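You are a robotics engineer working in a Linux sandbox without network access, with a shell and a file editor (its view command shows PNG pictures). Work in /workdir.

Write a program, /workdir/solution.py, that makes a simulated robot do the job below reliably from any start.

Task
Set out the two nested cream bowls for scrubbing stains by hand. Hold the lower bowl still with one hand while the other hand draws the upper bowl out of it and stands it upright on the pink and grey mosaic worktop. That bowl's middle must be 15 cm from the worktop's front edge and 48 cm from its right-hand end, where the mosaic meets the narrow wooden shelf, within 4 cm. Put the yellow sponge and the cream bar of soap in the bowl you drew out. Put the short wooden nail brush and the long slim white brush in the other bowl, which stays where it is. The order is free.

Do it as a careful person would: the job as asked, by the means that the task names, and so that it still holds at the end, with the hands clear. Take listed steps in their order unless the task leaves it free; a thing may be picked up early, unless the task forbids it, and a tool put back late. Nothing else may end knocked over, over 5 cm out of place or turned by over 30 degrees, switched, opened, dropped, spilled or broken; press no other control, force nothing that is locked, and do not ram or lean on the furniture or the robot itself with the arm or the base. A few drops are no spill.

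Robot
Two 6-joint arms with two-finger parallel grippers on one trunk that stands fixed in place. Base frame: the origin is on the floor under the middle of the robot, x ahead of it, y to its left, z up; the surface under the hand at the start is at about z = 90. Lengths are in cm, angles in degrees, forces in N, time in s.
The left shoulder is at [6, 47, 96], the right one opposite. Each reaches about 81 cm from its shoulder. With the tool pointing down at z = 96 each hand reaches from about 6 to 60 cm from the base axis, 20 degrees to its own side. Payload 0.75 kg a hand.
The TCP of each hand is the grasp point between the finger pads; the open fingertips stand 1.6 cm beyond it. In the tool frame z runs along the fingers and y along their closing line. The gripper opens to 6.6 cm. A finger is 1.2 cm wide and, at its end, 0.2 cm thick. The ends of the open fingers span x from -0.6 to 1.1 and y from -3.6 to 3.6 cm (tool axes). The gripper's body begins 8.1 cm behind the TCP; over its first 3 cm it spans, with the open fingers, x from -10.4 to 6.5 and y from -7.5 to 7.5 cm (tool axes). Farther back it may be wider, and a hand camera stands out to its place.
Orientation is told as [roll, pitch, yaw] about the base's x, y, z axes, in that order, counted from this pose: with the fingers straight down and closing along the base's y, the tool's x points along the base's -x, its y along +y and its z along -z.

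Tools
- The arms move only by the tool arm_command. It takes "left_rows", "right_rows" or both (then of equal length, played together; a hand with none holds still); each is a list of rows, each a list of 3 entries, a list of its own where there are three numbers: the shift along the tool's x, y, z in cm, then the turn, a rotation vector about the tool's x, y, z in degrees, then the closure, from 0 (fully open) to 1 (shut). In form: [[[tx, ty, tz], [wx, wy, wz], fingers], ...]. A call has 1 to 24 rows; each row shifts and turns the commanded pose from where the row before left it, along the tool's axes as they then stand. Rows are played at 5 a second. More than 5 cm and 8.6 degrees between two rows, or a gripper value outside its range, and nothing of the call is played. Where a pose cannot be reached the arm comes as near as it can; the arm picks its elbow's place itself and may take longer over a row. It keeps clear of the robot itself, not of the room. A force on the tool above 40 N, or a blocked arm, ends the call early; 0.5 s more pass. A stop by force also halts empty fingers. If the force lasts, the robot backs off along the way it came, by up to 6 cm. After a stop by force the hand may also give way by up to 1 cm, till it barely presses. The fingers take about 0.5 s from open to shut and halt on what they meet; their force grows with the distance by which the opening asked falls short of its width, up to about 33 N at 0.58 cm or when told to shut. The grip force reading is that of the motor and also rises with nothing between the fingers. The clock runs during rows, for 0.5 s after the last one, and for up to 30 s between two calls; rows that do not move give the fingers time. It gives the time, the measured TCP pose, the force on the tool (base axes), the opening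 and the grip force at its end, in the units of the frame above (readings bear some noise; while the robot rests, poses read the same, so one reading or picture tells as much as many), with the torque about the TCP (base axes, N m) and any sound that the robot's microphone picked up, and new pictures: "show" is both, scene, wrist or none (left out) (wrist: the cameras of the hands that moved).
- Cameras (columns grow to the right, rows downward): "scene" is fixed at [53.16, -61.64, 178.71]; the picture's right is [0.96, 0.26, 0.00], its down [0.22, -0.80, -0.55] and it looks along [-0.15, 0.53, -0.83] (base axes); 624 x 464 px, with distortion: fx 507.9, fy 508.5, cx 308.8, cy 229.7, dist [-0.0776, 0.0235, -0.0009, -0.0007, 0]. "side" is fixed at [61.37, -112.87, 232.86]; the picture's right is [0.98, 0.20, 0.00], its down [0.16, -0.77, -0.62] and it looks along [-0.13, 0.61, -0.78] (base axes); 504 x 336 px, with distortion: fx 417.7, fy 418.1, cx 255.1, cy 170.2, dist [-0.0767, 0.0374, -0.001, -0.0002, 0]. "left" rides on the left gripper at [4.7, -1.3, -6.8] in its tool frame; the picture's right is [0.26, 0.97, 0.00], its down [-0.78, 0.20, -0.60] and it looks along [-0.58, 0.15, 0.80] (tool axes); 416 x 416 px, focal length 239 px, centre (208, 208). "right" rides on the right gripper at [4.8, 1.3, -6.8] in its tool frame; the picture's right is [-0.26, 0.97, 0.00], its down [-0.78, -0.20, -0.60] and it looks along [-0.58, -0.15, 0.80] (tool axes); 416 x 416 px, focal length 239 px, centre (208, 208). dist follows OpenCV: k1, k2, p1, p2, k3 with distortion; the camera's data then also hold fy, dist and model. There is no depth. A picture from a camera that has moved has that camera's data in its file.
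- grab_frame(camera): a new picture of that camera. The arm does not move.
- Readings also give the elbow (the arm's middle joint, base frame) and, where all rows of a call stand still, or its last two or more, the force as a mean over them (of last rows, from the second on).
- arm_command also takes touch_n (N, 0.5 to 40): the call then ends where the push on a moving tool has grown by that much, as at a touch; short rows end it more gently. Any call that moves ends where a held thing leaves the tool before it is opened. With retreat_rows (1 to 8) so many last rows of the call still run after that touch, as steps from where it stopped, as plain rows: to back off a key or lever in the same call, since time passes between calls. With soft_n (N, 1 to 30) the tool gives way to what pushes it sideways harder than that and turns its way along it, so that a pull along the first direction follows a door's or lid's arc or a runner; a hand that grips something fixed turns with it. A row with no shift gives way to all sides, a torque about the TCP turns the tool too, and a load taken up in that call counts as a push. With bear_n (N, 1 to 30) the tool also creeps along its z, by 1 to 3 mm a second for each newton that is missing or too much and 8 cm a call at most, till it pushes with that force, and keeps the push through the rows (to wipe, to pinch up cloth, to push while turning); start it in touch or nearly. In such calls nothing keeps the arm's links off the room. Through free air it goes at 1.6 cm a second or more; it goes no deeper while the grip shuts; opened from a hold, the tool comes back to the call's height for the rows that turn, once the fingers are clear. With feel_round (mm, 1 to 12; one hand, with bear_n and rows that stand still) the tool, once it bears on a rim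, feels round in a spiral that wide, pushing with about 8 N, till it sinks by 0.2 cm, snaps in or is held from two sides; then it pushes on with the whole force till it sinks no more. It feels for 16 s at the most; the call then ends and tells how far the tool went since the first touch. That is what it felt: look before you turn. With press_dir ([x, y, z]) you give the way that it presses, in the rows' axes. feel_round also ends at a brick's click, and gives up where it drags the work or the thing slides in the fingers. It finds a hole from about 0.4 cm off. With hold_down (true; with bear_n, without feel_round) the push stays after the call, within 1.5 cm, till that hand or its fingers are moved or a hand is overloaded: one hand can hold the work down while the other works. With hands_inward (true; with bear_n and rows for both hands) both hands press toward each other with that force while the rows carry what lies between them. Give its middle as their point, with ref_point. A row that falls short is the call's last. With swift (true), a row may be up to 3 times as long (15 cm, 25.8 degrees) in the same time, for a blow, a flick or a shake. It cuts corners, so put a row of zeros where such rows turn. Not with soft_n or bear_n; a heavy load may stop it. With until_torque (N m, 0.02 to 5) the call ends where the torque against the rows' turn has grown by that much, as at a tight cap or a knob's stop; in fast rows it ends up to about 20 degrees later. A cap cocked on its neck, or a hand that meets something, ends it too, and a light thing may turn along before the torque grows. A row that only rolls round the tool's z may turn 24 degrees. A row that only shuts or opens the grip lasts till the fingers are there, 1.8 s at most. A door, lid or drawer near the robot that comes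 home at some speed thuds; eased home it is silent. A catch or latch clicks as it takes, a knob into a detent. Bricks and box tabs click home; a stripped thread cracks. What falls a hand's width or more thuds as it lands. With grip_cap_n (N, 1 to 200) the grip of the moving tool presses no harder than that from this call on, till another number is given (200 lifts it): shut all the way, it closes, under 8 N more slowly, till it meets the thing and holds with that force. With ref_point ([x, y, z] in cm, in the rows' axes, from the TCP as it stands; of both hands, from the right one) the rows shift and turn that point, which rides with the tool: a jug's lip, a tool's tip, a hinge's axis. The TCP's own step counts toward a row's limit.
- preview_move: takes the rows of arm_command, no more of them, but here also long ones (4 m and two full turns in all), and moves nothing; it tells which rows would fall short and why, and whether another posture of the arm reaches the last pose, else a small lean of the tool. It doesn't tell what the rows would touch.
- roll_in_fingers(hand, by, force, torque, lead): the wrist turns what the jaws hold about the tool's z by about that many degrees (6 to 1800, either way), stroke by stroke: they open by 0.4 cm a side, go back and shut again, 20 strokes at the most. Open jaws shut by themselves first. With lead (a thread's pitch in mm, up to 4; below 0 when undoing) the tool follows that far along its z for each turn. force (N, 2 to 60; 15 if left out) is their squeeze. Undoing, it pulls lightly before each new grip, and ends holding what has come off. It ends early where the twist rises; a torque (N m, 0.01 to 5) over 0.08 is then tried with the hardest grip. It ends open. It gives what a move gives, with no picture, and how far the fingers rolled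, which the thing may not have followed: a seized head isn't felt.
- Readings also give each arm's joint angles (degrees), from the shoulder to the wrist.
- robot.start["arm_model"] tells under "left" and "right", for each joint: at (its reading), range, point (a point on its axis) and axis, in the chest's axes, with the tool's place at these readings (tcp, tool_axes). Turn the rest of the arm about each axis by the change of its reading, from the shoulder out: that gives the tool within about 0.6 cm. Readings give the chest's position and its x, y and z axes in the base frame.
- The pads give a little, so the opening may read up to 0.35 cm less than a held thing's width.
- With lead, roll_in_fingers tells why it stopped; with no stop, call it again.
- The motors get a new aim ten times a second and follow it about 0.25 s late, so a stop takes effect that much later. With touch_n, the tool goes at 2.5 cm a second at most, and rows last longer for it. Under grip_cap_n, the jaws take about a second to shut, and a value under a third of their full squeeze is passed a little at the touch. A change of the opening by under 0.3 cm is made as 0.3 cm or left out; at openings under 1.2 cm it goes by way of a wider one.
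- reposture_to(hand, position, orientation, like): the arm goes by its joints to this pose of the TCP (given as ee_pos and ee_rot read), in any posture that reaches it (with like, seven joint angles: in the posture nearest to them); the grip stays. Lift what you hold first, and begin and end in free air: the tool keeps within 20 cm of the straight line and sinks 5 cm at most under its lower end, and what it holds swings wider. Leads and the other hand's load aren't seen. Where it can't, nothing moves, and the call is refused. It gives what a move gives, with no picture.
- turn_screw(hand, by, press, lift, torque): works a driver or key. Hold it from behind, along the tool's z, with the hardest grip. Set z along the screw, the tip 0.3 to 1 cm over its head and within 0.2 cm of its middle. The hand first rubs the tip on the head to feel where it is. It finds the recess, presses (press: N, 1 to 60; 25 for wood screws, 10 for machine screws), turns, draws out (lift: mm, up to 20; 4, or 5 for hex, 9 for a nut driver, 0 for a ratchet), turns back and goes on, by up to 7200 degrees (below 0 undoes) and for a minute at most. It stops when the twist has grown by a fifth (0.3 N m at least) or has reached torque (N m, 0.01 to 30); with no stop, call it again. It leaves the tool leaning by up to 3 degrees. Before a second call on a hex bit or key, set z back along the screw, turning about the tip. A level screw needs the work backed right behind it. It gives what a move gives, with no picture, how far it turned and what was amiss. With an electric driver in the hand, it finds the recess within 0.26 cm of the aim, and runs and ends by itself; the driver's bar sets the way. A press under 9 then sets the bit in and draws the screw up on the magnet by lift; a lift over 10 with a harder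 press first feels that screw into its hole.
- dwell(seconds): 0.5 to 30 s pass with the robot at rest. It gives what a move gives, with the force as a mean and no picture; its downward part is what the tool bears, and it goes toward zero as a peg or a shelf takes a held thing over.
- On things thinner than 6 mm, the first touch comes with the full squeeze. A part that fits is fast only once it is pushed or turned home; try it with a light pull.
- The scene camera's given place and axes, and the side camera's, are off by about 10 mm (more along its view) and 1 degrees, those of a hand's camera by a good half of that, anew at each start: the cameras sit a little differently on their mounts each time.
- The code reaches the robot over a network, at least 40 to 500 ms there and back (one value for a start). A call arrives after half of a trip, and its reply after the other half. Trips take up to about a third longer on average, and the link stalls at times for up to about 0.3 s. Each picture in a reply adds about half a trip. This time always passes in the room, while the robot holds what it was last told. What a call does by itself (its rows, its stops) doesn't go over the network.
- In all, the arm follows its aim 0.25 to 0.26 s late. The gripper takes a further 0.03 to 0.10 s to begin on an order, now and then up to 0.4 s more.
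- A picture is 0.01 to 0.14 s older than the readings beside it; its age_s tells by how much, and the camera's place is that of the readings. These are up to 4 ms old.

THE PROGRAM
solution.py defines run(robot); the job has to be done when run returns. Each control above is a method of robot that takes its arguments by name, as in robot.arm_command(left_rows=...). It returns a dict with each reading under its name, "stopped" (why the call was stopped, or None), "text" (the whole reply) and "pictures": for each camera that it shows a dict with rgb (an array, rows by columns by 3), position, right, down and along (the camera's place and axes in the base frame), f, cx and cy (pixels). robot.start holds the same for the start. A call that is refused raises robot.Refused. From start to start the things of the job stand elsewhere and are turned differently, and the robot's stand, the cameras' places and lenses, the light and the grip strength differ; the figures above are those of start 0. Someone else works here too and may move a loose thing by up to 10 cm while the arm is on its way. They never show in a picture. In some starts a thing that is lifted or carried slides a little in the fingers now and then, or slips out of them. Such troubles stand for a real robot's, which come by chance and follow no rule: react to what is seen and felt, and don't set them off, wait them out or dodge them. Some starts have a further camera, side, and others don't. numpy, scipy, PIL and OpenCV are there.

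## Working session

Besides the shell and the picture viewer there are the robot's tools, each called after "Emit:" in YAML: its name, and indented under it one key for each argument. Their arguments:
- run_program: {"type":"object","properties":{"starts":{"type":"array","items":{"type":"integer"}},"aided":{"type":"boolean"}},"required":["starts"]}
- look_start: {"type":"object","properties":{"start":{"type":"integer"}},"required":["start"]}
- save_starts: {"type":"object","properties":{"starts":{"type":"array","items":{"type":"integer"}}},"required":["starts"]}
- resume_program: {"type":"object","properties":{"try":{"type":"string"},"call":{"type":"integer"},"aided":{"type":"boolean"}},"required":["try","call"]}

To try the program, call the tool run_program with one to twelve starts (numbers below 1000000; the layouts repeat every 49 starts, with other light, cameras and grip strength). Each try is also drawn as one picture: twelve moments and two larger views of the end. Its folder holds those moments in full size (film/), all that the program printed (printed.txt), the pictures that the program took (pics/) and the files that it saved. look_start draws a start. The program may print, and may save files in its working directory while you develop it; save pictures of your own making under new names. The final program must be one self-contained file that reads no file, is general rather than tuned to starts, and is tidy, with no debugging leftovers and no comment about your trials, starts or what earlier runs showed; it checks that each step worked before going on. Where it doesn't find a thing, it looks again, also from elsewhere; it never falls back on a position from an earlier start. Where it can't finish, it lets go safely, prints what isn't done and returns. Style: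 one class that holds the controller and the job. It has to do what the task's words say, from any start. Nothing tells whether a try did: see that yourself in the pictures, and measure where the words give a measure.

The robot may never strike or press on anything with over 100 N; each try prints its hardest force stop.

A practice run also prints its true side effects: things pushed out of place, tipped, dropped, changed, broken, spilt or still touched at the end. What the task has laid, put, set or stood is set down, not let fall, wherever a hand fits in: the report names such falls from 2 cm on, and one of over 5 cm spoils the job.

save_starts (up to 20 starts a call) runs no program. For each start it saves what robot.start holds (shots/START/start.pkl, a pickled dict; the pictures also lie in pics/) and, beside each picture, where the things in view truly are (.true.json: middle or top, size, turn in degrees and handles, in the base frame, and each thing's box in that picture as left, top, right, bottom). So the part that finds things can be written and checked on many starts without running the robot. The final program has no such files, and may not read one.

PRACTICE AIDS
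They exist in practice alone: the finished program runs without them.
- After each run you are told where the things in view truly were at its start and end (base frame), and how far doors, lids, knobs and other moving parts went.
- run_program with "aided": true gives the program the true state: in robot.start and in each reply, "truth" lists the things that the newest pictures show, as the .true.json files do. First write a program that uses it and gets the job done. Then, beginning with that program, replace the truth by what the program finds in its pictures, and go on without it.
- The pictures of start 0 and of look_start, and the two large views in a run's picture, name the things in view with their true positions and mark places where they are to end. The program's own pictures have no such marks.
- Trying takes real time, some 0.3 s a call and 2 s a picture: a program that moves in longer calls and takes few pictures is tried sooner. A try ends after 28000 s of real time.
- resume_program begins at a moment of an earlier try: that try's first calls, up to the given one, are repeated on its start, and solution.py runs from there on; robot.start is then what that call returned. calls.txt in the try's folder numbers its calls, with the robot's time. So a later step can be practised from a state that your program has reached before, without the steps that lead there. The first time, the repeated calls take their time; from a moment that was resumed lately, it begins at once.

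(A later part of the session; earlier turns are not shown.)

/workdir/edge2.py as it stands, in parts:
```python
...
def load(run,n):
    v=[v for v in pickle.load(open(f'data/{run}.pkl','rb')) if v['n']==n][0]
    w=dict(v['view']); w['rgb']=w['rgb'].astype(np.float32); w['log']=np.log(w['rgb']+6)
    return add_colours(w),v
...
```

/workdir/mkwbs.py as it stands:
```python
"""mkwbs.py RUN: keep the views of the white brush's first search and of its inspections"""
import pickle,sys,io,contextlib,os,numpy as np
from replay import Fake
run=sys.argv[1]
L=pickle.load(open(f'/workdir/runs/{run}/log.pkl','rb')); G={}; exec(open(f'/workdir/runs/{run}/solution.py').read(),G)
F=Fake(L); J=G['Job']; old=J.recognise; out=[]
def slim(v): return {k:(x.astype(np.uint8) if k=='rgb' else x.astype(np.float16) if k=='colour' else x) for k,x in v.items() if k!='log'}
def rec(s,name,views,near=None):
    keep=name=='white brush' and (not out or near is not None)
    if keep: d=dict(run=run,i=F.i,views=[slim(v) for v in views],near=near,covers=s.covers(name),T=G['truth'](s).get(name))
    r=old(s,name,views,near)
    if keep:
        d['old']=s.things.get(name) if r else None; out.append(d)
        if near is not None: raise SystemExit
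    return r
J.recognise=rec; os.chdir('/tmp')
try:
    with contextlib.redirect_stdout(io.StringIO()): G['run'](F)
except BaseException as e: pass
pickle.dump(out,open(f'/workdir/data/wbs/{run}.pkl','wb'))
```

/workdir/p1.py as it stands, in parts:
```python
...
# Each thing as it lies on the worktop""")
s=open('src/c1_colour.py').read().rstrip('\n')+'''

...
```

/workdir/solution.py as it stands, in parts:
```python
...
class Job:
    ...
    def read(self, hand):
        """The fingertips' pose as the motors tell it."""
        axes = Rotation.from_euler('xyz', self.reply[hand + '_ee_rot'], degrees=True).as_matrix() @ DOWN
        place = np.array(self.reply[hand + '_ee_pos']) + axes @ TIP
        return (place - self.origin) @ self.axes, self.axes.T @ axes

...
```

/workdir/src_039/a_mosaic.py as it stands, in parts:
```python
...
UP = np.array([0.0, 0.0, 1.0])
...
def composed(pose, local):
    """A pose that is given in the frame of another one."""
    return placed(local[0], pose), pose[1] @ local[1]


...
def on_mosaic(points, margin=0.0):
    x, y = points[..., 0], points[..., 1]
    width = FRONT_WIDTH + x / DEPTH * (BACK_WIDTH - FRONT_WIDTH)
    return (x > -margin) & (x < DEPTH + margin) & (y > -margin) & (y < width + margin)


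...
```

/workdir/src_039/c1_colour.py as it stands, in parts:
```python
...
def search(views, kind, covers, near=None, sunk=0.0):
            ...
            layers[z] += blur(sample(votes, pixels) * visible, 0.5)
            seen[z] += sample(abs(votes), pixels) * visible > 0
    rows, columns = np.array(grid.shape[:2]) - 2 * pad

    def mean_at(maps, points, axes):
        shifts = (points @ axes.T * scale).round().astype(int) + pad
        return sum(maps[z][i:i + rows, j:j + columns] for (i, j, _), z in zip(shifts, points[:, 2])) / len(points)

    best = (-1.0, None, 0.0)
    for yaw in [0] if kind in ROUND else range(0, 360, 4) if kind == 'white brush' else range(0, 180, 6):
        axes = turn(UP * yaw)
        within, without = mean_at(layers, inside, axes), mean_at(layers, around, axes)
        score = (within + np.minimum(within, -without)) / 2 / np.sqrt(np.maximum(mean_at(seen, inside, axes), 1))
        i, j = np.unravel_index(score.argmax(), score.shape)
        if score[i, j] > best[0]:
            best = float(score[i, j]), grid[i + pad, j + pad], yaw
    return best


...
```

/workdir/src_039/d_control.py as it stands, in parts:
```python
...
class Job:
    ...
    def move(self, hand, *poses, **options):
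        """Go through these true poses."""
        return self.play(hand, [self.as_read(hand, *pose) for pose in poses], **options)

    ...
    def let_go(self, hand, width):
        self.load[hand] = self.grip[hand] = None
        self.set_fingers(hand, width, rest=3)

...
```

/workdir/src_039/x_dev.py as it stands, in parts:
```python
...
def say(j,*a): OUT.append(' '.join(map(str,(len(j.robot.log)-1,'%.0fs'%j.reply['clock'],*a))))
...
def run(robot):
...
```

View /workdir/v/a.png

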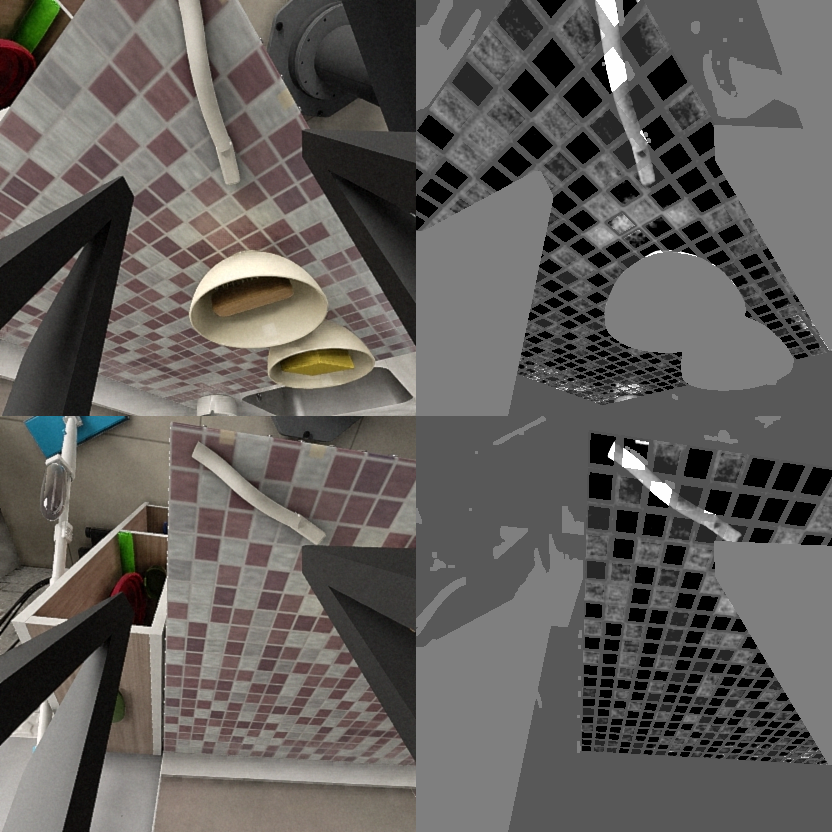

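```bash
cd /workdir && (ls -d runs/040_* runs/038_* runs/037_* | xargs -n1 basename | while read r; do [ -f data/wbs/$r.pkl ] || echo $r; done | OMP_NUM_THREADS=1 OPENBLAS_NUM_THREADS=1 timeout 570 xargs -P2 -n1 python mkwbs.py); ls data/wbs | wc -l
```

```text
95
```

```bash
cd /workdir && sed -n 1,140p src/a_mosaic.py | cut -c1-130
```

```text
"""Set out two nested bowls on a mosaic worktop, and put a sponge, a bar of soap and two brushes into them.

The mosaic serves as a map: every picture is matched to its tile pattern, which gives the camera's true pose and so
that of the hand. The things are found by their colour, and placed by fitting their shapes to their outlines.
Lengths are in cm and angles in degrees. A pose is a pair of a place and axes (as columns).
"""
from collections import namedtuple
from functools import lru_cache
from itertools import product

import cv2
import numpy as np
from scipy.ndimage import distance_transform_edt, map_coordinates
from scipy.optimize import least_squares
from scipy.spatial import cKDTree
from scipy.spatial.transform import Rotation

# The mosaic as seen from the robot: '#' is a pink tile, '.' a grey one.
TILES = """
.##..#.###.##.##.#.#..#
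.##.#.#..##.#.#.##.#..#
.##.#.#.######...##.###
..#.#.#.##.#..#.#.#.##.
.###.#####.#...######.#
###..##.###.##..#.##.#.
#.#..##.#.#.#.###.#.###
###.#.####.#..#.##.#.#.
.##.#.##.##.#.#.##.####
#.##.##.###.###.#.##.##
#..##.##.##.#.##.#.#.#.
##.#.#..##.#.#..##.#.##
.#.#.##..#.##.#..#.#.#.
.#..#####.#.#..###.##.#
##.##..#.#.#...#.##.#..
#####.#.###...###.#.#..
#.####.#.#.#.###.#.#.#.
#.##.###..#.###.#...##.
.#.###.##.##.#.####.#.#
###.#.##...#...###.#.##
"""
PINK = np.array([[c == '#' for c in row[::-1]] for row in TILES.split()[::-1]])
DEPTH, FRONT_WIDTH, BACK_WIDTH, WORKTOP_HEIGHT = 60.35, 70.6, 68.37, 90.0
# Things lie in the front part, which the arms reach.
REACHED_DEPTH = 41.0
GROUT = 0.45
MAP_SCALE, MAP_MARGIN = 4, 12
UP = np.array([0.0, 0.0, 1.0])


# ---------------------------------------------------------------- geometry

def turn(vector):
    """The rotation matrix of a rotation vector in degrees."""
    return Rotation.from_rotvec(vector, degrees=True).as_matrix()


def turn_vector(matrix):
    return Rotation.from_matrix(matrix).as_rotvec(degrees=True)


def unit(v):
    return np.asarray(v, float) / np.linalg.norm(v)


def limited(v, length):
    return v * length / max(length, np.linalg.norm(v))


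def heading(degrees):
    return np.array([np.cos(np.radians(degrees)), np.sin(np.radians(degrees)), 0.0])


def box_points(*spans):
    return np.stack(np.meshgrid(*spans), -1).reshape(-1, 3)


def placed(points, pose):
    return points @ pose[1].T + pose[0]


def composed(pose, local):
    """A pose that is given in the frame of another one."""
    return placed(local[0], pose), pose[1] @ local[1]


def inverse(pose):
    return -pose[0] @ pose[1], pose[1].T


def between(start, end, length):
    """The pose that lies this far from start on the straight way to end."""
    return start[0] + length * unit(end[0] - start[0]), start[1]


# ---------------------------------------------------------------- cameras

def make_view(picture, place, axes):
    """A picture with its camera's place and axes (columns: right, down, along)."""
    rgb = np.asarray(picture['rgb'], np.float32)
    return {'rgb': rgb, 'log': np.log(rgb + 6), 'p': place, 'R': axes,
            'f': np.array([picture['f'], picture.get('fy', picture['f'])]),
            'c': np.array([picture['cx'], picture['cy']]),
            'dist': np.array(picture.get('dist', np.zeros(5)), float)}


def project(view, points):
    d = (np.asarray(points, float) - view['p']) @ view['R']
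    xy = np.clip(d[..., :2] / np.maximum(d[..., 2:], 1e-3), -1.5, 1.5)
    if view['dist'].any():
        k1, k2, p1, p2, k3 = view['dist']
        x, y = xy[..., 0], xy[..., 1]
        r = x * x + y * y
        g = 1 + r * (k1 + r * (k2 + r * k3))
        xy = np.stack([x * g + 2 * p1 * x * y + p2 * (r + 2 * x * x),
                       y * g + p1 * (r + 2 * y * y) + 2 * p2 * x * y], -1)
    return xy * view['f'] + view['c']


def rays(view, pixels):
    """Directions through the pixels, in the camera's axes."""
    xy = (np.asarray(pixels, float).reshape(-1, 2) - view['c']) / view['f']
    if view['dist'].any():
        xy = cv2.undistortPoints(xy[:, None], np.eye(3), view['dist'])[:, 0]
    return np.column_stack([xy, np.ones(len(xy))])


def on_plane(view, directions, z=0.0):
    d = directions @ view['R'].T
    return view['p'] + d * ((z - view['p'][2]) / np.minimum(d[..., 2], -1e-3))[..., None]


def nudged(view, change):
    """The view turned by change[:3] and shifted by change[3:]."""
    return {**view, 'R': turn(change[:3]) @ view['R'], 'p': view['p'] + change[3:]}


def sample(image, pixels):
    return map_coordinates(image, [pixels[..., 1], pixels[..., 0]], order=1, mode='nearest')
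```

```bash
cd /workdir && grep -n "def on_mosaic" -A8 src/a_mosaic.py && python - <<'E'
s=open('src/c1_colour.py').read()
old="""    best = (-1.0, None, 0.0)
    for yaw in"""
new="""    # A slim thing could be matched with a part of it beyond the edge, where nothing speaks against it.
    beyond = dict.fromkeys(layers, np.float32(~on_mosaic(grid, 0.3)) * 0.8 * (kind == 'white brush'))
    best = (-1.0, None, 0.0)
    for yaw in"""
assert old in s; s=s.replace(old,new)
old="""        i, j = np.unravel_index(score.argmax(), score.shape)
        if score[i, j] > best[0]:"""
new="""        score -= mean_at(beyond, inside, axes)
        i, j = np.unravel_index(score.argmax(), score.shape)
        if score[i, j] > best[0]:"""
assert old in s; s=s.replace(old,new)
open('src/c1_colour.py','w').write(s)
E
sh mk.sh; cp solution.py /tmp/new.py; cp clean_039.py solution.py
cat > evwb2.py <<'E'
"""evwb2.py part SRC...: the white brush's search on the kept views"""
import pickle,sys,glob,numpy as np
part=int(sys.argv[1]); NS=[]
for a in sys.argv[2:]:
    N={}; exec(open(a).read(),N); NS.append(N)
for f in sorted(glob.glob('data/wbs/*.pkl'))[part::2]:
    for d in pickle.load(open(f,'rb')):
        if d['T'] is None: continue
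        V=[{**v,'rgb':v['rgb'].astype(np.float32),'colour':v['colour'].astype(np.float32)} for v in d['views']]
        c,y,t=d['T']; h=N['heading'](y)
        def err(p,yaw): return '%5.1f %5.1f %4.0f'%((p-c)[:2]@h[:2],np.cross(h,p-c)[2],(yaw-y+90)%360-90)
        line='%-13s %3d %d %4.1f %4.1f'%(d['run'],d['i'],d['near'] is not None,*c[:2])
        for N in NS:
            s,p,yaw=N['search'](V,'white brush',d['covers'],d['near']); line+=' | %.2f %s'%(s,err(p,yaw))
        print(line,flush=True)
E
export OMP_NUM_THREADS=1 OPENBLAS_NUM_THREADS=1
(timeout 560 python evwb2.py 0 clean_039.py /tmp/new.py > /tmp/e0.txt & timeout 560 python evwb2.py 1 clean_039.py /tmp/new.py > /tmp/e1.txt; wait)
cat /tmp/e0.txt /tmp/e1.txt | wc -l; cat /tmp/e0.txt /tmp/e1.txt | sort | awk '{a=$8<0?-$8:$8; b=$13<0?-$13:$13; if(a>1.5||b>1.5||$12<0.4||$9>1||$9<-1) print}'
```

```text
164:def on_mosaic(points, margin=0.0):
165-    x, y = points[..., 0], points[..., 1]
166-    width = FRONT_WIDTH + x / DEPTH * (BACK_WIDTH - FRONT_WIDTH)
167-    return (x > -margin) & (x < DEPTH + margin) & (y > -margin) & (y < width + margin)
168-
169-
170-def on_pink(points, inset=0.0):
171-    """Whether the points lie on a pink tile, at least inset (in tiles) from its grout line."""
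172-    row, column = tile_counts(points)
155
032_start157  176 1  5.5 15.3 | 0.62   0.1  -0.1   -2 | 0.56   1.8  -0.1   -2
036_start203  183 1  3.2 10.2 | 0.32   0.6  -0.2    1 | 0.32   0.6  -0.2    1
036_start206   12 0  5.5 15.3 | 0.82   0.5   0.0   -6 | 0.80   1.8  -0.1   -2
037_start180  210 1  9.3  8.5 | 0.45   1.9  -0.1    1 | 0.43   0.3  -0.2    1
037_start229   12 0  9.3  8.5 | 0.49   3.7   0.1    1 | 0.48  -0.3  -0.1   -3
037_start229  177 1  9.3  8.5 | 0.57   6.2   0.0    5 | 0.37   2.2  -0.2    1
038_start229   12 0  9.3  8.5 | 0.48   3.7   0.1    1 | 0.48  -0.3  -0.1   -3
038_start229  185 1  9.3  8.5 | 0.43   5.4   0.1    5 | 0.34   0.3  -0.2   -3
038_start253   12 0  5.3  8.4 | 1.09   0.3   0.0    0 | 1.01   1.9  -0.4    0
038_start253  179 1  5.3  8.4 | 1.02   1.3  -0.2    0 | 1.00   1.7  -0.2    0
040_start43   228 1  4.6  9.4 | 0.67  -7.9   0.8  -10 | 0.66  -0.1  -0.1   -2
```

```bash
cd /workdir && sed 's/on_mosaic(grid, 0.3)) \* 0.8/on_mosaic(grid, 1.5)) * 1.3/' /tmp/new.py > /tmp/new2.py && cat > evwb3.py <<'E'
"""evwb3.py part SRC...: the white brush's search and fit on the kept views"""
import pickle,sys,glob,numpy as np
part=int(sys.argv[1]); NS=[]
for a in sys.argv[2:]:
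    N={}; exec(open(a).read(),N); NS.append(N)
for f in sorted(glob.glob('data/wbs/*.pkl'))[part::2]:
    for d in pickle.load(open(f,'rb')):
        if d['T'] is None: continue
        V=[{**v,'rgb':v['rgb'].astype(np.float32),'colour':v['colour'].astype(np.float32)} for v in d['views']]
        c,y,t=d['T']; h=N['heading'](y); memo={}
        def err(p,yaw): return '%5.1f %5.1f %4.0f'%((p-c)[:2]@h[:2],np.cross(h,p-c)[2],(yaw-y+180)%360-180)
        line='%-13s %3d %d %4.1f %4.1f'%(d['run'],d['i'],d['near'] is not None,*c[:2])
        for N in NS:
            s,p,yaw=N['search'](V,'white brush',d['covers'],d['near']); k=(*p.round(2),yaw)
            if k not in memo: memo[k]=N['fit_lying'](V,'white brush',p,yaw,d['covers'],slides=np.arange(-4.5,5,1.5))
            p2,yaw2,sh=memo[k]
            line+=' | %.2f %5.1f f %.2f %s'%(s,(p-c)[:2]@h[:2],sh,err(p2,yaw2))
        print(line,flush=True)
E
export OMP_NUM_THREADS=1 OPENBLAS_NUM_THREADS=1
(python evwb3.py 0 clean_039.py /tmp/new.py /tmp/new2.py > /tmp/e0.txt & python evwb3.py 1 clean_039.py /tmp/new.py /tmp/new2.py > /tmp/e1.txt; wait)
cat /tmp/e0.txt /tmp/e1.txt | wc -l; cat /tmp/e0.txt /tmp/e1.txt | sort | awk 'function A(x){return x<0?-x:x} {if(A($11)>.7||A($19)>.7||A($27)>.7||A($13)>10||A($21)>10||A($29)>10) print}'
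```

```text
155
028_start68    12 0  7.1  5.9 | 0.95   1.0 f 0.73   0.6   0.3   -1 | 0.92   1.4 f 0.72   0.8   0.3   -1 | 0.95   1.0 f 0.73   0.6   0.3   -1
032_start155  180 1  5.3  8.4 | 0.84   0.6 f 0.61  -0.2  -0.0   -0 | 0.78   1.0 f 0.60   1.0   0.0   -0 | 0.84   0.6 f 0.61  -0.2  -0.0   -0
034_start127  261 1 22.9  8.0 | 0.82  -1.0 f 0.72   1.1   0.3   -1 | 0.82  -0.3 f 0.73   0.9   0.3   -1 | 0.82  -1.0 f 0.72   1.1   0.3   -1
036_start200  259 1 21.4  5.0 | 1.07  -0.1 f 0.73   0.8   0.0   -1 | 1.07  -0.1 f 0.73   0.8   0.0   -1 | 1.07  -0.1 f 0.73   0.8   0.0   -1
036_start215   12 0  7.1  5.9 | 0.64   0.5 f 0.74   1.1   0.2   -1 | 0.60   0.5 f 0.74   1.1   0.2   -1 | 0.64   0.5 f 0.74   1.1   0.2   -1
037_start229  177 1  9.3  8.5 | 0.57   6.2 f 0.69   1.8   0.0    0 | 0.37   2.2 f 0.79   0.0   0.0   -1 | 0.44   2.6 f 0.77   0.0   0.0   -1
037_start235  189 1 10.3  7.2 | 0.97   0.1 f 0.69   0.9   0.3   -0 | 0.97   0.1 f 0.69   0.9   0.3   -0 | 0.97   0.1 f 0.69   0.9   0.3   -0
038_start229  185 1  9.3  8.5 | 0.43   5.4 f 0.75   0.8   0.0   -0 | 0.34   0.3 f 0.75   0.1   0.0   -1 | 0.34   0.3 f 0.75   0.1   0.0   -1
040_start43   228 1  4.6  9.4 | 0.67  -7.9 f 0.55  -3.4   0.3   -7 | 0.66  -0.1 f 0.80  -0.0   0.2   -0 | 0.66  -0.1 f 0.80  -0.0   0.2   -0
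```

```bash
cd /workdir && sed -i 's/on_mosaic(grid, 0.3)) \* 0.8/on_mosaic(grid, 1.5)) * 1.3/' src/c1_colour.py && cat src/x_after.py src/x_drop.py src/x_edge.py; sed -n 1,200p src/d_control.py
```

```text
def go(j):
    lay=j.lay
    def lay2(hand,name,spots,bowl):
        r=lay(hand,name,spots,bowl); v=j.look(hand)
        if v: AFTER.append((name,bowl,{q:(v[0][q].astype(np.float16) if q=='colour' else v[0][q].astype(np.uint8) if q=='rgb' else v[0][q]) for q in v[0] if q!='log'},dict(j.things),dict(j.holder),dict(truth(j))))
        return r
    j.lay=lay2
    j.run(); pickle.dump(AFTER,open('after.pkl','wb'))
AFTER=[]
def go(j):
    """Development only: lets each loose thing fall once from the lift, and stands the bowl against the soap at first."""
    rng=np.random.default_rng(int(abs(j.robot.start['pictures']['scene']['position'][0])*100))
    take=j.take; dropped=set()
    def take2(hand,name,grasp):
        ok=take(hand,name,grasp)
        if ok and name not in dropped and name!='soap':
            dropped.add(name); p,A=j.pose(hand)
            j.move(hand,(p-UP*rng.uniform(0,2),turn(heading(rng.uniform(0,360))*20)@A),step=1.5)
            j.let_go(hand,6.6); j.robot.dwell(seconds=1); say(j,'DROPPED',name); return False
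        return ok
    j.take=take2
    cg=j.choose_goal; st={'first':True}
    def choose_goal():
        if st['first'] and not j.nested and j.load['left'] is None: st['first']=False
        if not st['first']: return cg()
        if 'g' not in st:
            p,A=j.things['soap']; side=A[:,1]*np.sign(-A[1,1]); 
            if abs(side[1])<.5: st['first']=False; return cg()
            g=p+side*(RIM_RADIUS+2.3-.7); st['g']=g; GOAL[:]=g+side*0.8; say(j,'GOAL',GOAL)
        return st['g']
    j.choose_goal=choose_goal
    j.run()
def go(j):
    """Development only: misjudges the sponge's place once, so that a finger catches its edge."""
    rng=np.random.default_rng(int(abs(j.robot.start['pictures']['scene']['position'][0])*100))
    watch=j.watch; done=[]
    def watch2(name,views,either_way):
        ok=watch(name,views,either_way)
        if ok and name=='sponge' and not either_way and not done:
            done.append(rng.choice([-1,1])*rng.uniform(.55,1.0)); p,A=j.things[name]; j.things[name]=p+A[:,1]*done[0],A; say(j,'MISJUDGED',done)
        return ok
    j.watch=watch2
    j.run()


# ---------------------------------------------------------------- the controller

HANDS = ('left', 'right')
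DOWN = np.diag([-1.0, 1.0, -1.0])
FULL_WIDTH, ROW_SHIFT, ROW_TURN = 6.6, 4.9, 8.5
# How far friction makes the shoulder and the elbow trail their commands, in degrees, and how far the shoulder
# sags for each cm that the elbow stands out.
FRICTION, SAG = np.array([0.97, 0.2]), 0.05
# Directions in which a hand's camera sees past the fingers.
SIGHT_LINES = np.vstack([box_points(np.linspace(-0.75, 0.75, 6), [-0.75, -0.5, -0.25], [1]),
                         box_points([-0.75, 0, 0.75], [0], [1]), box_points([0], [0.25, 0.5, 0.75], [1])])

# Where the hands look from: the fingertips' place, the outward lean and the yaw from the arm's direction.
LOOKOUTS = {'left': [((8, 58, 21), 0, 0), ((7, 60, 19), -15, 30), ((18, 62, 18), 5, -60), ((12, 46, 21), 0, 40)],
            'right': [((5, 4, 20), 0, 0), ((2, 8, 19), -15, -15), ((18, 4, 18), 0, 50), ((10, 22, 21), 0, -50)]}
HOLD_TILT = 42
ATTEMPTS = 7
GOAL = np.array([15.0, 48.0, 0.0])
# Which hand brings each thing to which bowl, in this order.
ERRANDS = {'soap': ('left', 'upper bowl'), 'sponge': ('left', 'upper bowl'),
           'nail brush': ('right', 'lower bowl'), 'white brush': ('right', 'lower bowl')}
# How each thing is taken: the heights of the grip's middle and of the fingertips, the openings to come down with,
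# the places along the thing, the force, the thing's width under it, the opening to let go with, and how far an end
# may sink if the thing swings between the fingers.
Grip = namedtuple('Grip', 'height tip_height openings offsets force width release swing')
GRIPS = {'sponge': Grip(1.6, 0.5, (6.6,), (0.6, -0.6, 1.8, -1.8, 3.0), 6, 4.8, 6.6, 0),
         'soap': Grip(1.1, 0.35, (6.6, 5.8), (0, -1, 1), 12, 4.6, 5.4, 0.3),
         'nail brush': Grip(2.4, 0.9, (6.6, 5.8, 4.8), (0, -1.2, 1.2), 10, 3.5, 5.0, 0),
         'white brush': Grip(1.5, 0.3, (4.0, 3.0, 2.3), (-1.5, -2.7, 0, 1.5), 15, 1.2, 2.0, 5)}
# How each thing may lie in a bowl: its slopes, its distances from the bowl's middle, what such distance costs beside
# height, and how much both matter. The long brush has to lean on the rim, head down beside the short one.
LAYINGS = {'sponge': ((0, -12, 12), (0,), 0.2, 1), 'soap': ((0, -12, 12), (0,), 0.2, 1),
           'nail brush': ((0, -12, 12), (-0.8, 0.8), 0.2, 1),
           'white brush': ((17, 20, 23), (-2.6, -2, -1.3, 0, 1.3, 2, 2.6), 0.15, 8)}

# pose and above are the hand's poses at the thing and at the safe height; grip is the hand's pose in the thing's frame.
Grasp = namedtuple('Grasp', 'cost pose opening grip above')
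Release = namedtuple('Release', 'cost pose opening spot above')


def attitude(lean, yaw):
    """Tool axes: pointing down and turned by yaw, then tilted so that the fingers point along the
    horizontal vector lean, by its length in degrees."""
    return turn(np.cross(lean, UP)) @ turn(UP * yaw) @ DOWN


def lean_and_yaw(axes, about):
    """The inverse of attitude, with the yaw within half a turn of about."""
    flat = axes[:, 2] * [1, 1, 0]
    lean = flat / max(np.linalg.norm(flat), 1e-9) * np.degrees(np.arctan2(np.linalg.norm(flat), -axes[2, 2]))
    upright = turn(np.cross(lean, UP)).T @ axes @ DOWN
    yaw = np.degrees(np.arctan2(upright[1, 0], upright[0, 0]))
    return lean, (yaw - about + 180) % 360 - 180 + about


class Job:
    """Poses are in the worktop's frame: from the mosaic's front right corner, x to the back, y to the left."""

    def __init__(self, robot):
        self.robot = robot
        self.reply = robot.start
        self.origin, self.axes = np.zeros(3), np.eye(3)
        self.aim, self.sent, self.lead = {}, {}, {}
        self.closure = dict.fromkeys(HANDS, 0.0)
        self.offset = {hand: np.zeros(3) for hand in HANDS}
        self.skew = {hand: np.zeros(3) for hand in HANDS}
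        self.mount, self.mount_fit = {}, dict.fromkeys(HANDS, -1.0)
        self.mount_views = {hand: [] for hand in HANDS}
        self.fixed = {}
        self.shoulder, self.links = {}, {}
        self.things, self.holder, self.nested = {}, {}, True
        self.lost, self.failures, self.widths = set(), [], {}
        self.load, self.grip = dict.fromkeys(HANDS), dict.fromkeys(HANDS)

    # ------------------------------------------------------------ where the hands are

    def read(self, hand):
        """The fingertips' pose as the motors tell it."""
        axes = Rotation.from_euler('xyz', self.reply[hand + '_ee_rot'], degrees=True).as_matrix() @ DOWN
        place = np.array(self.reply[hand + '_ee_pos']) + axes @ TIP
        return (place - self.origin) @ self.axes, self.axes.T @ axes

    def width(self, hand):
        return self.reply[hand + '_gripper_width']

    def wrist(self, hand, place, axes):
        """From the shoulder to the wrist."""
        return place - axes @ (TIP + UP * self.links[hand][2]) - self.shoulder[hand]

    def skew_axes(self, hand, place, axes):
        """The directions in which the joints' play turns the hand: two level ones and the tool's own."""
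        out = unit(self.wrist(hand, place, axes) * [1, 1, 0])
        return np.column_stack([out, np.cross(UP, out), axes[:, 2]])

    def pose(self, hand):
        """The fingertips' pose, corrected by what the hand's camera last showed."""
        place, axes = self.read(hand)
        return place + self.offset[hand], turn(self.skew_axes(hand, place, axes) @ self.skew[hand]) @ axes

    def as_read(self, hand, place, axes):
        """The reading at which the hand truly has this pose."""
        return place - self.offset[hand], turn(-self.skew_axes(hand, place, axes) @ self.skew[hand]) @ axes

    def arm(self, hand, place, axes):
        """For a pose as read: from the shoulder to the elbow, from there to the wrist, and the joints' axis."""
        upper, fore, _ = self.links[hand]
        wrist = self.wrist(hand, place, axes)
        reach, side = np.linalg.norm(wrist), unit(np.cross(UP, wrist))
        rise = np.arccos(np.clip((upper ** 2 + reach ** 2 - fore ** 2) / (2 * upper * reach), -1, 1))
        elbow = upper * (np.cos(rise) * wrist + np.sin(rise) * np.cross(wrist, side)) / reach
        return elbow, wrist - elbow, side

    def strain(self, hand, place, axes):
        """How awkward a true pose is for the arm: 0 at ease, 1 near the limit of its reach or of its wrist."""
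        elbow, forearm, side = self.arm(hand, *self.as_read(hand, place, axes))
        spare = self.links[hand][:2].sum() - np.linalg.norm(elbow + forearm)
        hinge = np.cross(forearm, axes[:, 2])
        bend = np.degrees(np.arctan2(np.linalg.norm(hinge), forearm @ axes[:, 2])) * np.sign(hinge @ side)
        roll = np.degrees(np.arctan2(hinge @ axes[:, 0], hinge @ axes[:, 1]))
        return max(0, (5 - spare) / 4, (38 - bend) / 18, (bend - 105) / 16, (abs(roll) - 120) / 35)

    def facing(self, hand, place):
        """The direction from the hand's shoulder to a place, in degrees."""
        x, y, _ = place - self.shoulder[hand]
        return np.degrees(np.arctan2(y, x))

    # ------------------------------------------------------------ moving

    def take_aim(self, hand):
        """The robot has set its commanded pose to the measured one."""
        place, axes = self.aim[hand] = self.read(hand)
        self.sent[hand], self.lead[hand] = (place - axes @ TIP, axes), np.zeros(2)

    def recover_aim(self, hand):
        """The commanded pose is in doubt. Take it to be the one that has brought the hand to where it is."""
        lead = self.lead[hand]
        self.take_aim(hand)
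        self.lead[hand] = lead
        self.row_to(hand, *self.aim[hand])

    def row_to(self, hand, place, axes):
        """The row that moves the aim here. The shoulder and the elbow are led on against their friction."""
        wrist = self.wrist(hand, place, axes)
        place = place - unit(wrist) * max(0, np.linalg.norm(wrist) + 0.8 - self.links[hand][:2].sum())
        arms = [self.arm(hand, *pose) for pose in (self.aim[hand], (place, axes))]
        slopes = np.array([[np.arcsin(-unit(link)[2]) for link in arm[:2]] for arm in arms])
        shoulder, forearm = np.degrees(slopes[1] - slopes[0])
        self.lead[hand] = np.clip(self.lead[hand] + 6 * np.array([shoulder, forearm - shoulder]), -FRICTION, FRICTION)
        self.aim[hand] = place, axes
        elbow, _, side = arms[1]
        sag = SAG * elbow @ np.cross(side, UP)
        for pivot, lead in ((elbow, self.lead[hand][1]), (0, self.lead[hand][0] - sag)):
            swing, pivot = turn(side * lead), self.shoulder[hand] + pivot
            place, axes = pivot + swing @ (place - pivot), swing @ axes
        shift, swing = composed(inverse(self.sent[hand]), (place - axes @ TIP, axes))
        shift, swing = limited(shift, ROW_SHIFT), limited(turn_vector(swing), ROW_TURN)
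        self.sent[hand] = composed(self.sent[hand], (shift, turn(swing)))
        return [shift.tolist(), swing.tolist(), self.closure[hand]]

    def rows_to(self, hand, goal, goal_axes, step):
        start, axes = self.aim[hand]
        lean, yaw = lean_and_yaw(axes, self.facing(hand, start))
        goal_lean, goal_yaw = lean_and_yaw(goal_axes, self.facing(hand, goal))
        swing = np.hypot(np.linalg.norm(goal_lean - lean), goal_yaw - yaw)
        count = int(max(np.linalg.norm(goal - start) / step, swing / min(6.0, 3 * step + 1))) + 1
        return [self.row_to(hand, start + share * (goal - start),
                            attitude(lean + share * (goal_lean - lean), yaw + share * (goal_yaw - yaw)))
                for share in np.arange(1, count + 1) / count]

    def play(self, hand, path, step=3.0, width=None, rest=0, **options):
        """Take the aim through poses as the motors tell them. False if the robot stopped early."""
        if width is not None:
            self.closure[hand] = float(np.clip(1 - width / FULL_WIDTH, 0, 1))
        rows = [row for pose in path for row in self.rows_to(hand, *pose, step)]
        rows += [[[0, 0, 0], [0, 0, 0], self.closure[hand]]] * rest
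        for first in range(0, len(rows), 24):
            self.reply = self.robot.arm_command(**{hand + '_rows': rows[first:first + 24]}, **options)
            stopped = bool(self.reply['stopped']) or 'out of reach' in self.reply['text']
            if stopped:
                if self.reply['stopped']:
                    self.take_aim(hand)
                else:
                    self.recover_aim(hand)
                break
        if self.grip[hand]:
            self.things[self.load[hand]] = composed(self.pose(hand), inverse(self.grip[hand]))
        if stopped and f'({hand} hand): the held thing left' in self.reply['text']:
            self.load[hand] = self.grip[hand] = None
        return not stopped

    def move(self, hand, *poses, **options):
        """Go through these true poses."""
        return self.play(hand, [self.as_read(hand, *pose) for pose in poses], **options)

    def nudge(self, hand, place, axes, **options):
        """Go to a true pose nearby, allowing for the lag that the hand has now."""
        now, now_axes = self.pose(hand)
        aim, aim_axes = self.aim[hand]
```

```bash
cd /workdir && cat > src/x_over.py <<'E'
def go(j):
    """Development only: lays the white brush down once so that it overhangs the worktop's edge."""
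    rng=np.random.default_rng(int(abs(j.robot.start['pictures']['scene']['position'][0])*100))
    take=j.take; done=[]
    def take2(hand,name,grasp):
        ok=take(hand,name,grasp)
        if ok and name=='white brush' and not done:
            done.append(1); p,A=j.things[name]; d=A[:,0]; k=int(abs(d[1])>abs(d[0])); q=p*[1,1,0]
            q[k]=(7.8-rng.uniform(3,5))*abs(d[k])
            if k==0: q[1]=min(max(q[1],9),13)
            top=composed((q+UP*p[2],A),j.grip[hand]); low=composed((q+UP*1.0,A),j.grip[hand])
            j.move(hand,top,low,step=1.5); j.let_go(hand,4.0); j.move(hand,top,step=1.5); say(j,'OVERHANG',q,d); return False
        return ok
    j.take=take2
    j.run()
E
sh mk.sh x_dev.py x_over.py
```

```text
(no output)
```

Emit:
run_program:
  starts: [43,40,44,46,229,253]
  aided: true

```text
start 43: the program ran to its end; ended at 563 s after 376 calls; force stops 0; side effects: stain brush on the floor; picture: runs/041_start43/film.png
truly, at the start (base frame, cm): cereal bowl middle [41.9, -11.0, 93.4], turned -90.0 degrees; cereal bowl middle [41.9, -11.0, 95.9], turned -108.0 degrees; mosaic worktop top [54.0, -6.0, 90.0], turned -90.0 degrees; nail brush middle [57.9, -21.0, 91.7], turned 179.0 degrees; stain brush middle [32.6, -30.6, 91.3], turned -24.0 degrees; sponge middle [56.0, 6.5, 91.4]; soap bar middle [40.4, 23.2, 91.0], turned -9.0 degrees
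truly, at the end (base frame, cm): cereal bowl middle [41.9, -10.6, 93.4], turned -90.0 degrees; cereal bowl middle [41.6, 8.1, 93.4], turned -110.0 degrees; mosaic worktop top [54.0, -6.0, 90.0], turned -90.0 degrees; nail brush middle [42.1, -11.2, 93.6], turned -165.0 degrees; sponge middle [41.4, 7.8, 95.3]; soap bar middle [41.6, 8.2, 92.8], turned 14.0 degrees
truly, parts that move: tap lever turns from 0 (shut) to 90 (open) degrees: 0 at the start, 0 to 0 on the way, 0 at the end; tap spout turns from 0 (shut) to 40 (open) degrees: 0 at the start, 0 to 0 on the way, 0 at the end
Not done: the white brush is not in the lower bowl

start 40: the program ran to its end; ended at 345 s after 238 calls; force stops 0; side effects: none; picture: runs/041_start40/film.png
truly, at the start (base frame, cm): cereal bowl middle [36.6, -6.0, 93.4], turned -90.0 degrees; cereal bowl middle [36.6, -6.0, 95.9], turned -108.0 degrees; mosaic worktop top [49.0, -1.0, 90.0], turned -90.0 degrees; nail brush middle [49.6, -20.7, 91.7], turned -3.0 degrees; stain brush middle [37.9, -27.8, 91.3], turned 110.0 degrees; sponge middle [51.0, 11.5, 91.4]; soap bar middle [42.5, 30.8, 91.0], turned -73.0 degrees; tap spout middle [70.5, 54.1, 114.8], turned to 0.0 degrees (shut 0.0, open 40.0)
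truly, at the end (base frame, cm): cereal bowl middle [36.5, -5.8, 93.4], turned -90.0 degrees; cereal bowl middle [36.6, 13.6, 93.4], turned -109.0 degrees; mosaic worktop top [49.0, -1.0, 90.0], turned -90.0 degrees; nail brush middle [36.8, -6.3, 93.5], turned 0.0 degrees; stain brush middle [36.1, -3.3, 97.3], turned 161.0 degrees; sponge middle [35.9, 13.5, 95.2]; soap bar middle [36.7, 13.6, 92.8], turned -149.0 degrees; soap box lid middle [65.5, -46.2, 90.4], turned -90.0 degrees
truly, parts that move: tap spout turns from 0 (shut) to 40 (open) degrees: 0 at the start, 0 to 0 on the way, 0 at the end; tap lever turns from 0 (shut) to 90 (open) degrees: 0 at the start, 0 to 0 on the way, 0 at the end

start 44: the program ran to its end; ended at 347 s after 239 calls; force stops 0; side effects: none; picture: runs/041_start44/film.png
truly, at the start (base frame, cm): cereal bowl middle [41.0, -11.0, 93.4], turned -90.0 degrees; cereal bowl middle [41.0, -11.0, 95.9], turned -108.0 degrees; mosaic worktop top [49.0, -6.0, 90.0], turned -90.0 degrees; nail brush middle [59.6, -28.5, 91.7], turned -120.0 degrees; stain brush middle [44.5, -35.6, 91.3], turned 92.0 degrees; sponge middle [51.0, 6.5, 91.4]; soap bar middle [36.3, 24.5, 91.0], turned 51.0 degrees; tap spout middle [70.5, 49.1, 114.8], turned to 0.0 degrees (shut 0.0, open 40.0)
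truly, at the end (base frame, cm): cereal bowl middle [41.1, -10.7, 93.4], turned -91.0 degrees; cereal bowl middle [36.6, 7.9, 93.4], turned -106.0 degrees; mosaic worktop top [49.0, -6.0, 90.0], turned -90.0 degrees; nail brush middle [41.0, -11.1, 93.5], turned -179.0 degrees; stain brush middle [44.4, -8.0, 96.1], turned 14.0 degrees; sponge middle [36.0, 8.3, 95.3]; soap bar middle [36.7, 7.9, 92.8], turned 105.0 degrees; soap box lid middle [65.5, -51.2, 90.4], turned -90.0 degrees
truly, parts that move: tap spout turns from 0 (shut) to 40 (open) degrees: 0 at the start, 0 to 0 on the way, 0 at the end; tap lever turns from 0 (shut) to 90 (open) degrees: 0 at the start, 0 to 0 on the way, 0 at the end

start 46: the program ran to its end; ended at 433 s after 303 calls; force stops 0; side effects: none; picture: runs/041_start46/film.png
truly, at the start (base frame, cm): cereal bowl middle [41.0, -6.0, 93.4], turned -90.0 degrees; cereal bowl middle [41.0, -6.0, 95.9], turned -108.0 degrees; mosaic worktop top [49.0, -1.0, 90.0], turned -90.0 degrees; nail brush middle [50.4, -20.5, 91.7], turned -173.0 degrees; stain brush middle [44.2, -29.0, 91.3], turned -111.0 degrees; sponge middle [51.0, 11.5, 91.4]; soap bar middle [40.8, 29.8, 91.0], turned 177.0 degrees
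truly, at the end (base frame, cm): cereal bowl middle [40.6, -5.6, 93.4], turned -91.0 degrees; cereal bowl middle [36.4, 13.2, 93.4], turned -107.0 degrees; mosaic worktop top [49.0, -1.0, 90.0], turned -90.0 degrees; nail brush middle [40.9, -6.1, 93.6], turned -154.0 degrees; stain brush middle [42.3, -1.6, 96.0], turned -131.0 degrees; sponge middle [36.1, 12.7, 95.3]; soap bar middle [36.5, 13.1, 92.8], turned 105.0 degrees; soap box lid middle [65.5, -46.2, 90.4], turned -90.0 degrees
truly, parts that move: tap lever turns from 0 (shut) to 90 (open) degrees: 0 at the start, 0 to 0 on the way, 0 at the end; tap spout turns from 0 (shut) to 40 (open) degrees: 0 at the start, 0 to 0 on the way, 0 at the end

start 229: the program ran to its end; ended at 431 s after 271 calls; force stops 0; side effects: none; picture: runs/041_start229/film.png
truly, at the start (base frame, cm): cereal bowl middle [38.2, -6.0, 93.4], turned -90.0 degrees; cereal bowl middle [38.2, -6.0, 95.9], turned -108.0 degrees; mosaic worktop top [49.0, -1.0, 90.0], turned -90.0 degrees; nail brush middle [53.2, -22.3, 91.7], turned 163.0 degrees; stain brush middle [32.3, -26.5, 91.3], turned 177.0 degrees; sponge middle [51.0, 11.5, 91.4]; soap bar middle [36.0, 27.9, 91.0], turned 157.0 degrees; tap spout middle [70.5, 54.1, 114.8], turned to 0.0 degrees (shut 0.0, open 40.0)
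truly, at the end (base frame, cm): cereal bowl middle [37.9, -5.5, 93.4], turned -91.0 degrees; cereal bowl middle [37.0, 12.9, 93.4], turned -110.0 degrees; mosaic worktop top [49.0, -1.0, 90.0], turned -90.0 degrees; nail brush middle [37.9, -6.1, 93.5], turned -164.0 degrees; stain brush middle [41.2, -2.4, 95.8], turned 103.0 degrees; sponge middle [36.3, 13.1, 95.2]; soap bar middle [37.1, 12.9, 92.8], turned -90.0 degrees; soap box lid middle [65.5, -46.2, 90.4], turned -90.0 degrees
truly, parts that move: tap spout turns from 0 (shut) to 40 (open) degrees: 0 at the start, 0 to 0 on the way, 0 at the end; tap lever turns from 0 (shut) to 90 (open) degrees: 0 at the start, 0 to 0 on the way, 0 at the end

start 253: the program ran to its end; ended at 406 s after 260 calls; force stops 0; side effects: none; picture: runs/041_start253/film.png
truly, at the start (base frame, cm): cereal bowl middle [37.5, -6.0, 93.4], turned -90.0 degrees; cereal bowl middle [37.5, -6.0, 95.9], turned -108.0 degrees; mosaic worktop top [49.0, -1.0, 90.0], turned -90.0 degrees; nail brush middle [42.5, -19.0, 91.7], turned -90.0 degrees; stain brush middle [28.3, -26.6, 91.2], turned -90.0 degrees; sponge middle [51.0, 11.5, 91.4]; soap bar middle [42.5, 30.2, 91.0], turned 100.0 degrees; tap spout middle [70.5, 54.1, 114.8], turned to 0.0 degrees (shut 0.0, open 40.0)
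truly, at the end (base frame, cm): cereal bowl middle [37.3, -6.0, 93.4], turned -91.0 degrees; cereal bowl middle [36.4, 13.5, 93.4], turned -109.0 degrees; mosaic worktop top [49.0, -1.0, 90.0], turned -90.0 degrees; nail brush middle [37.3, -6.6, 93.6], turned 179.0 degrees; stain brush middle [40.7, -3.3, 95.6], turned -77.0 degrees; sponge middle [35.5, 13.6, 95.2]; soap bar middle [36.5, 13.6, 92.8], turned 104.0 degrees; soap box lid middle [65.5, -46.2, 90.4], turned -90.0 degrees
truly, parts that move: tap spout turns from 0 (shut) to 40 (open) degrees: 0 at the start, 0 to 0 on the way, 0 at the end; tap lever turns from 0 (shut) to 90 (open) degrees: 0 at the start, 0 to 0 on the way, 0 at the end
```

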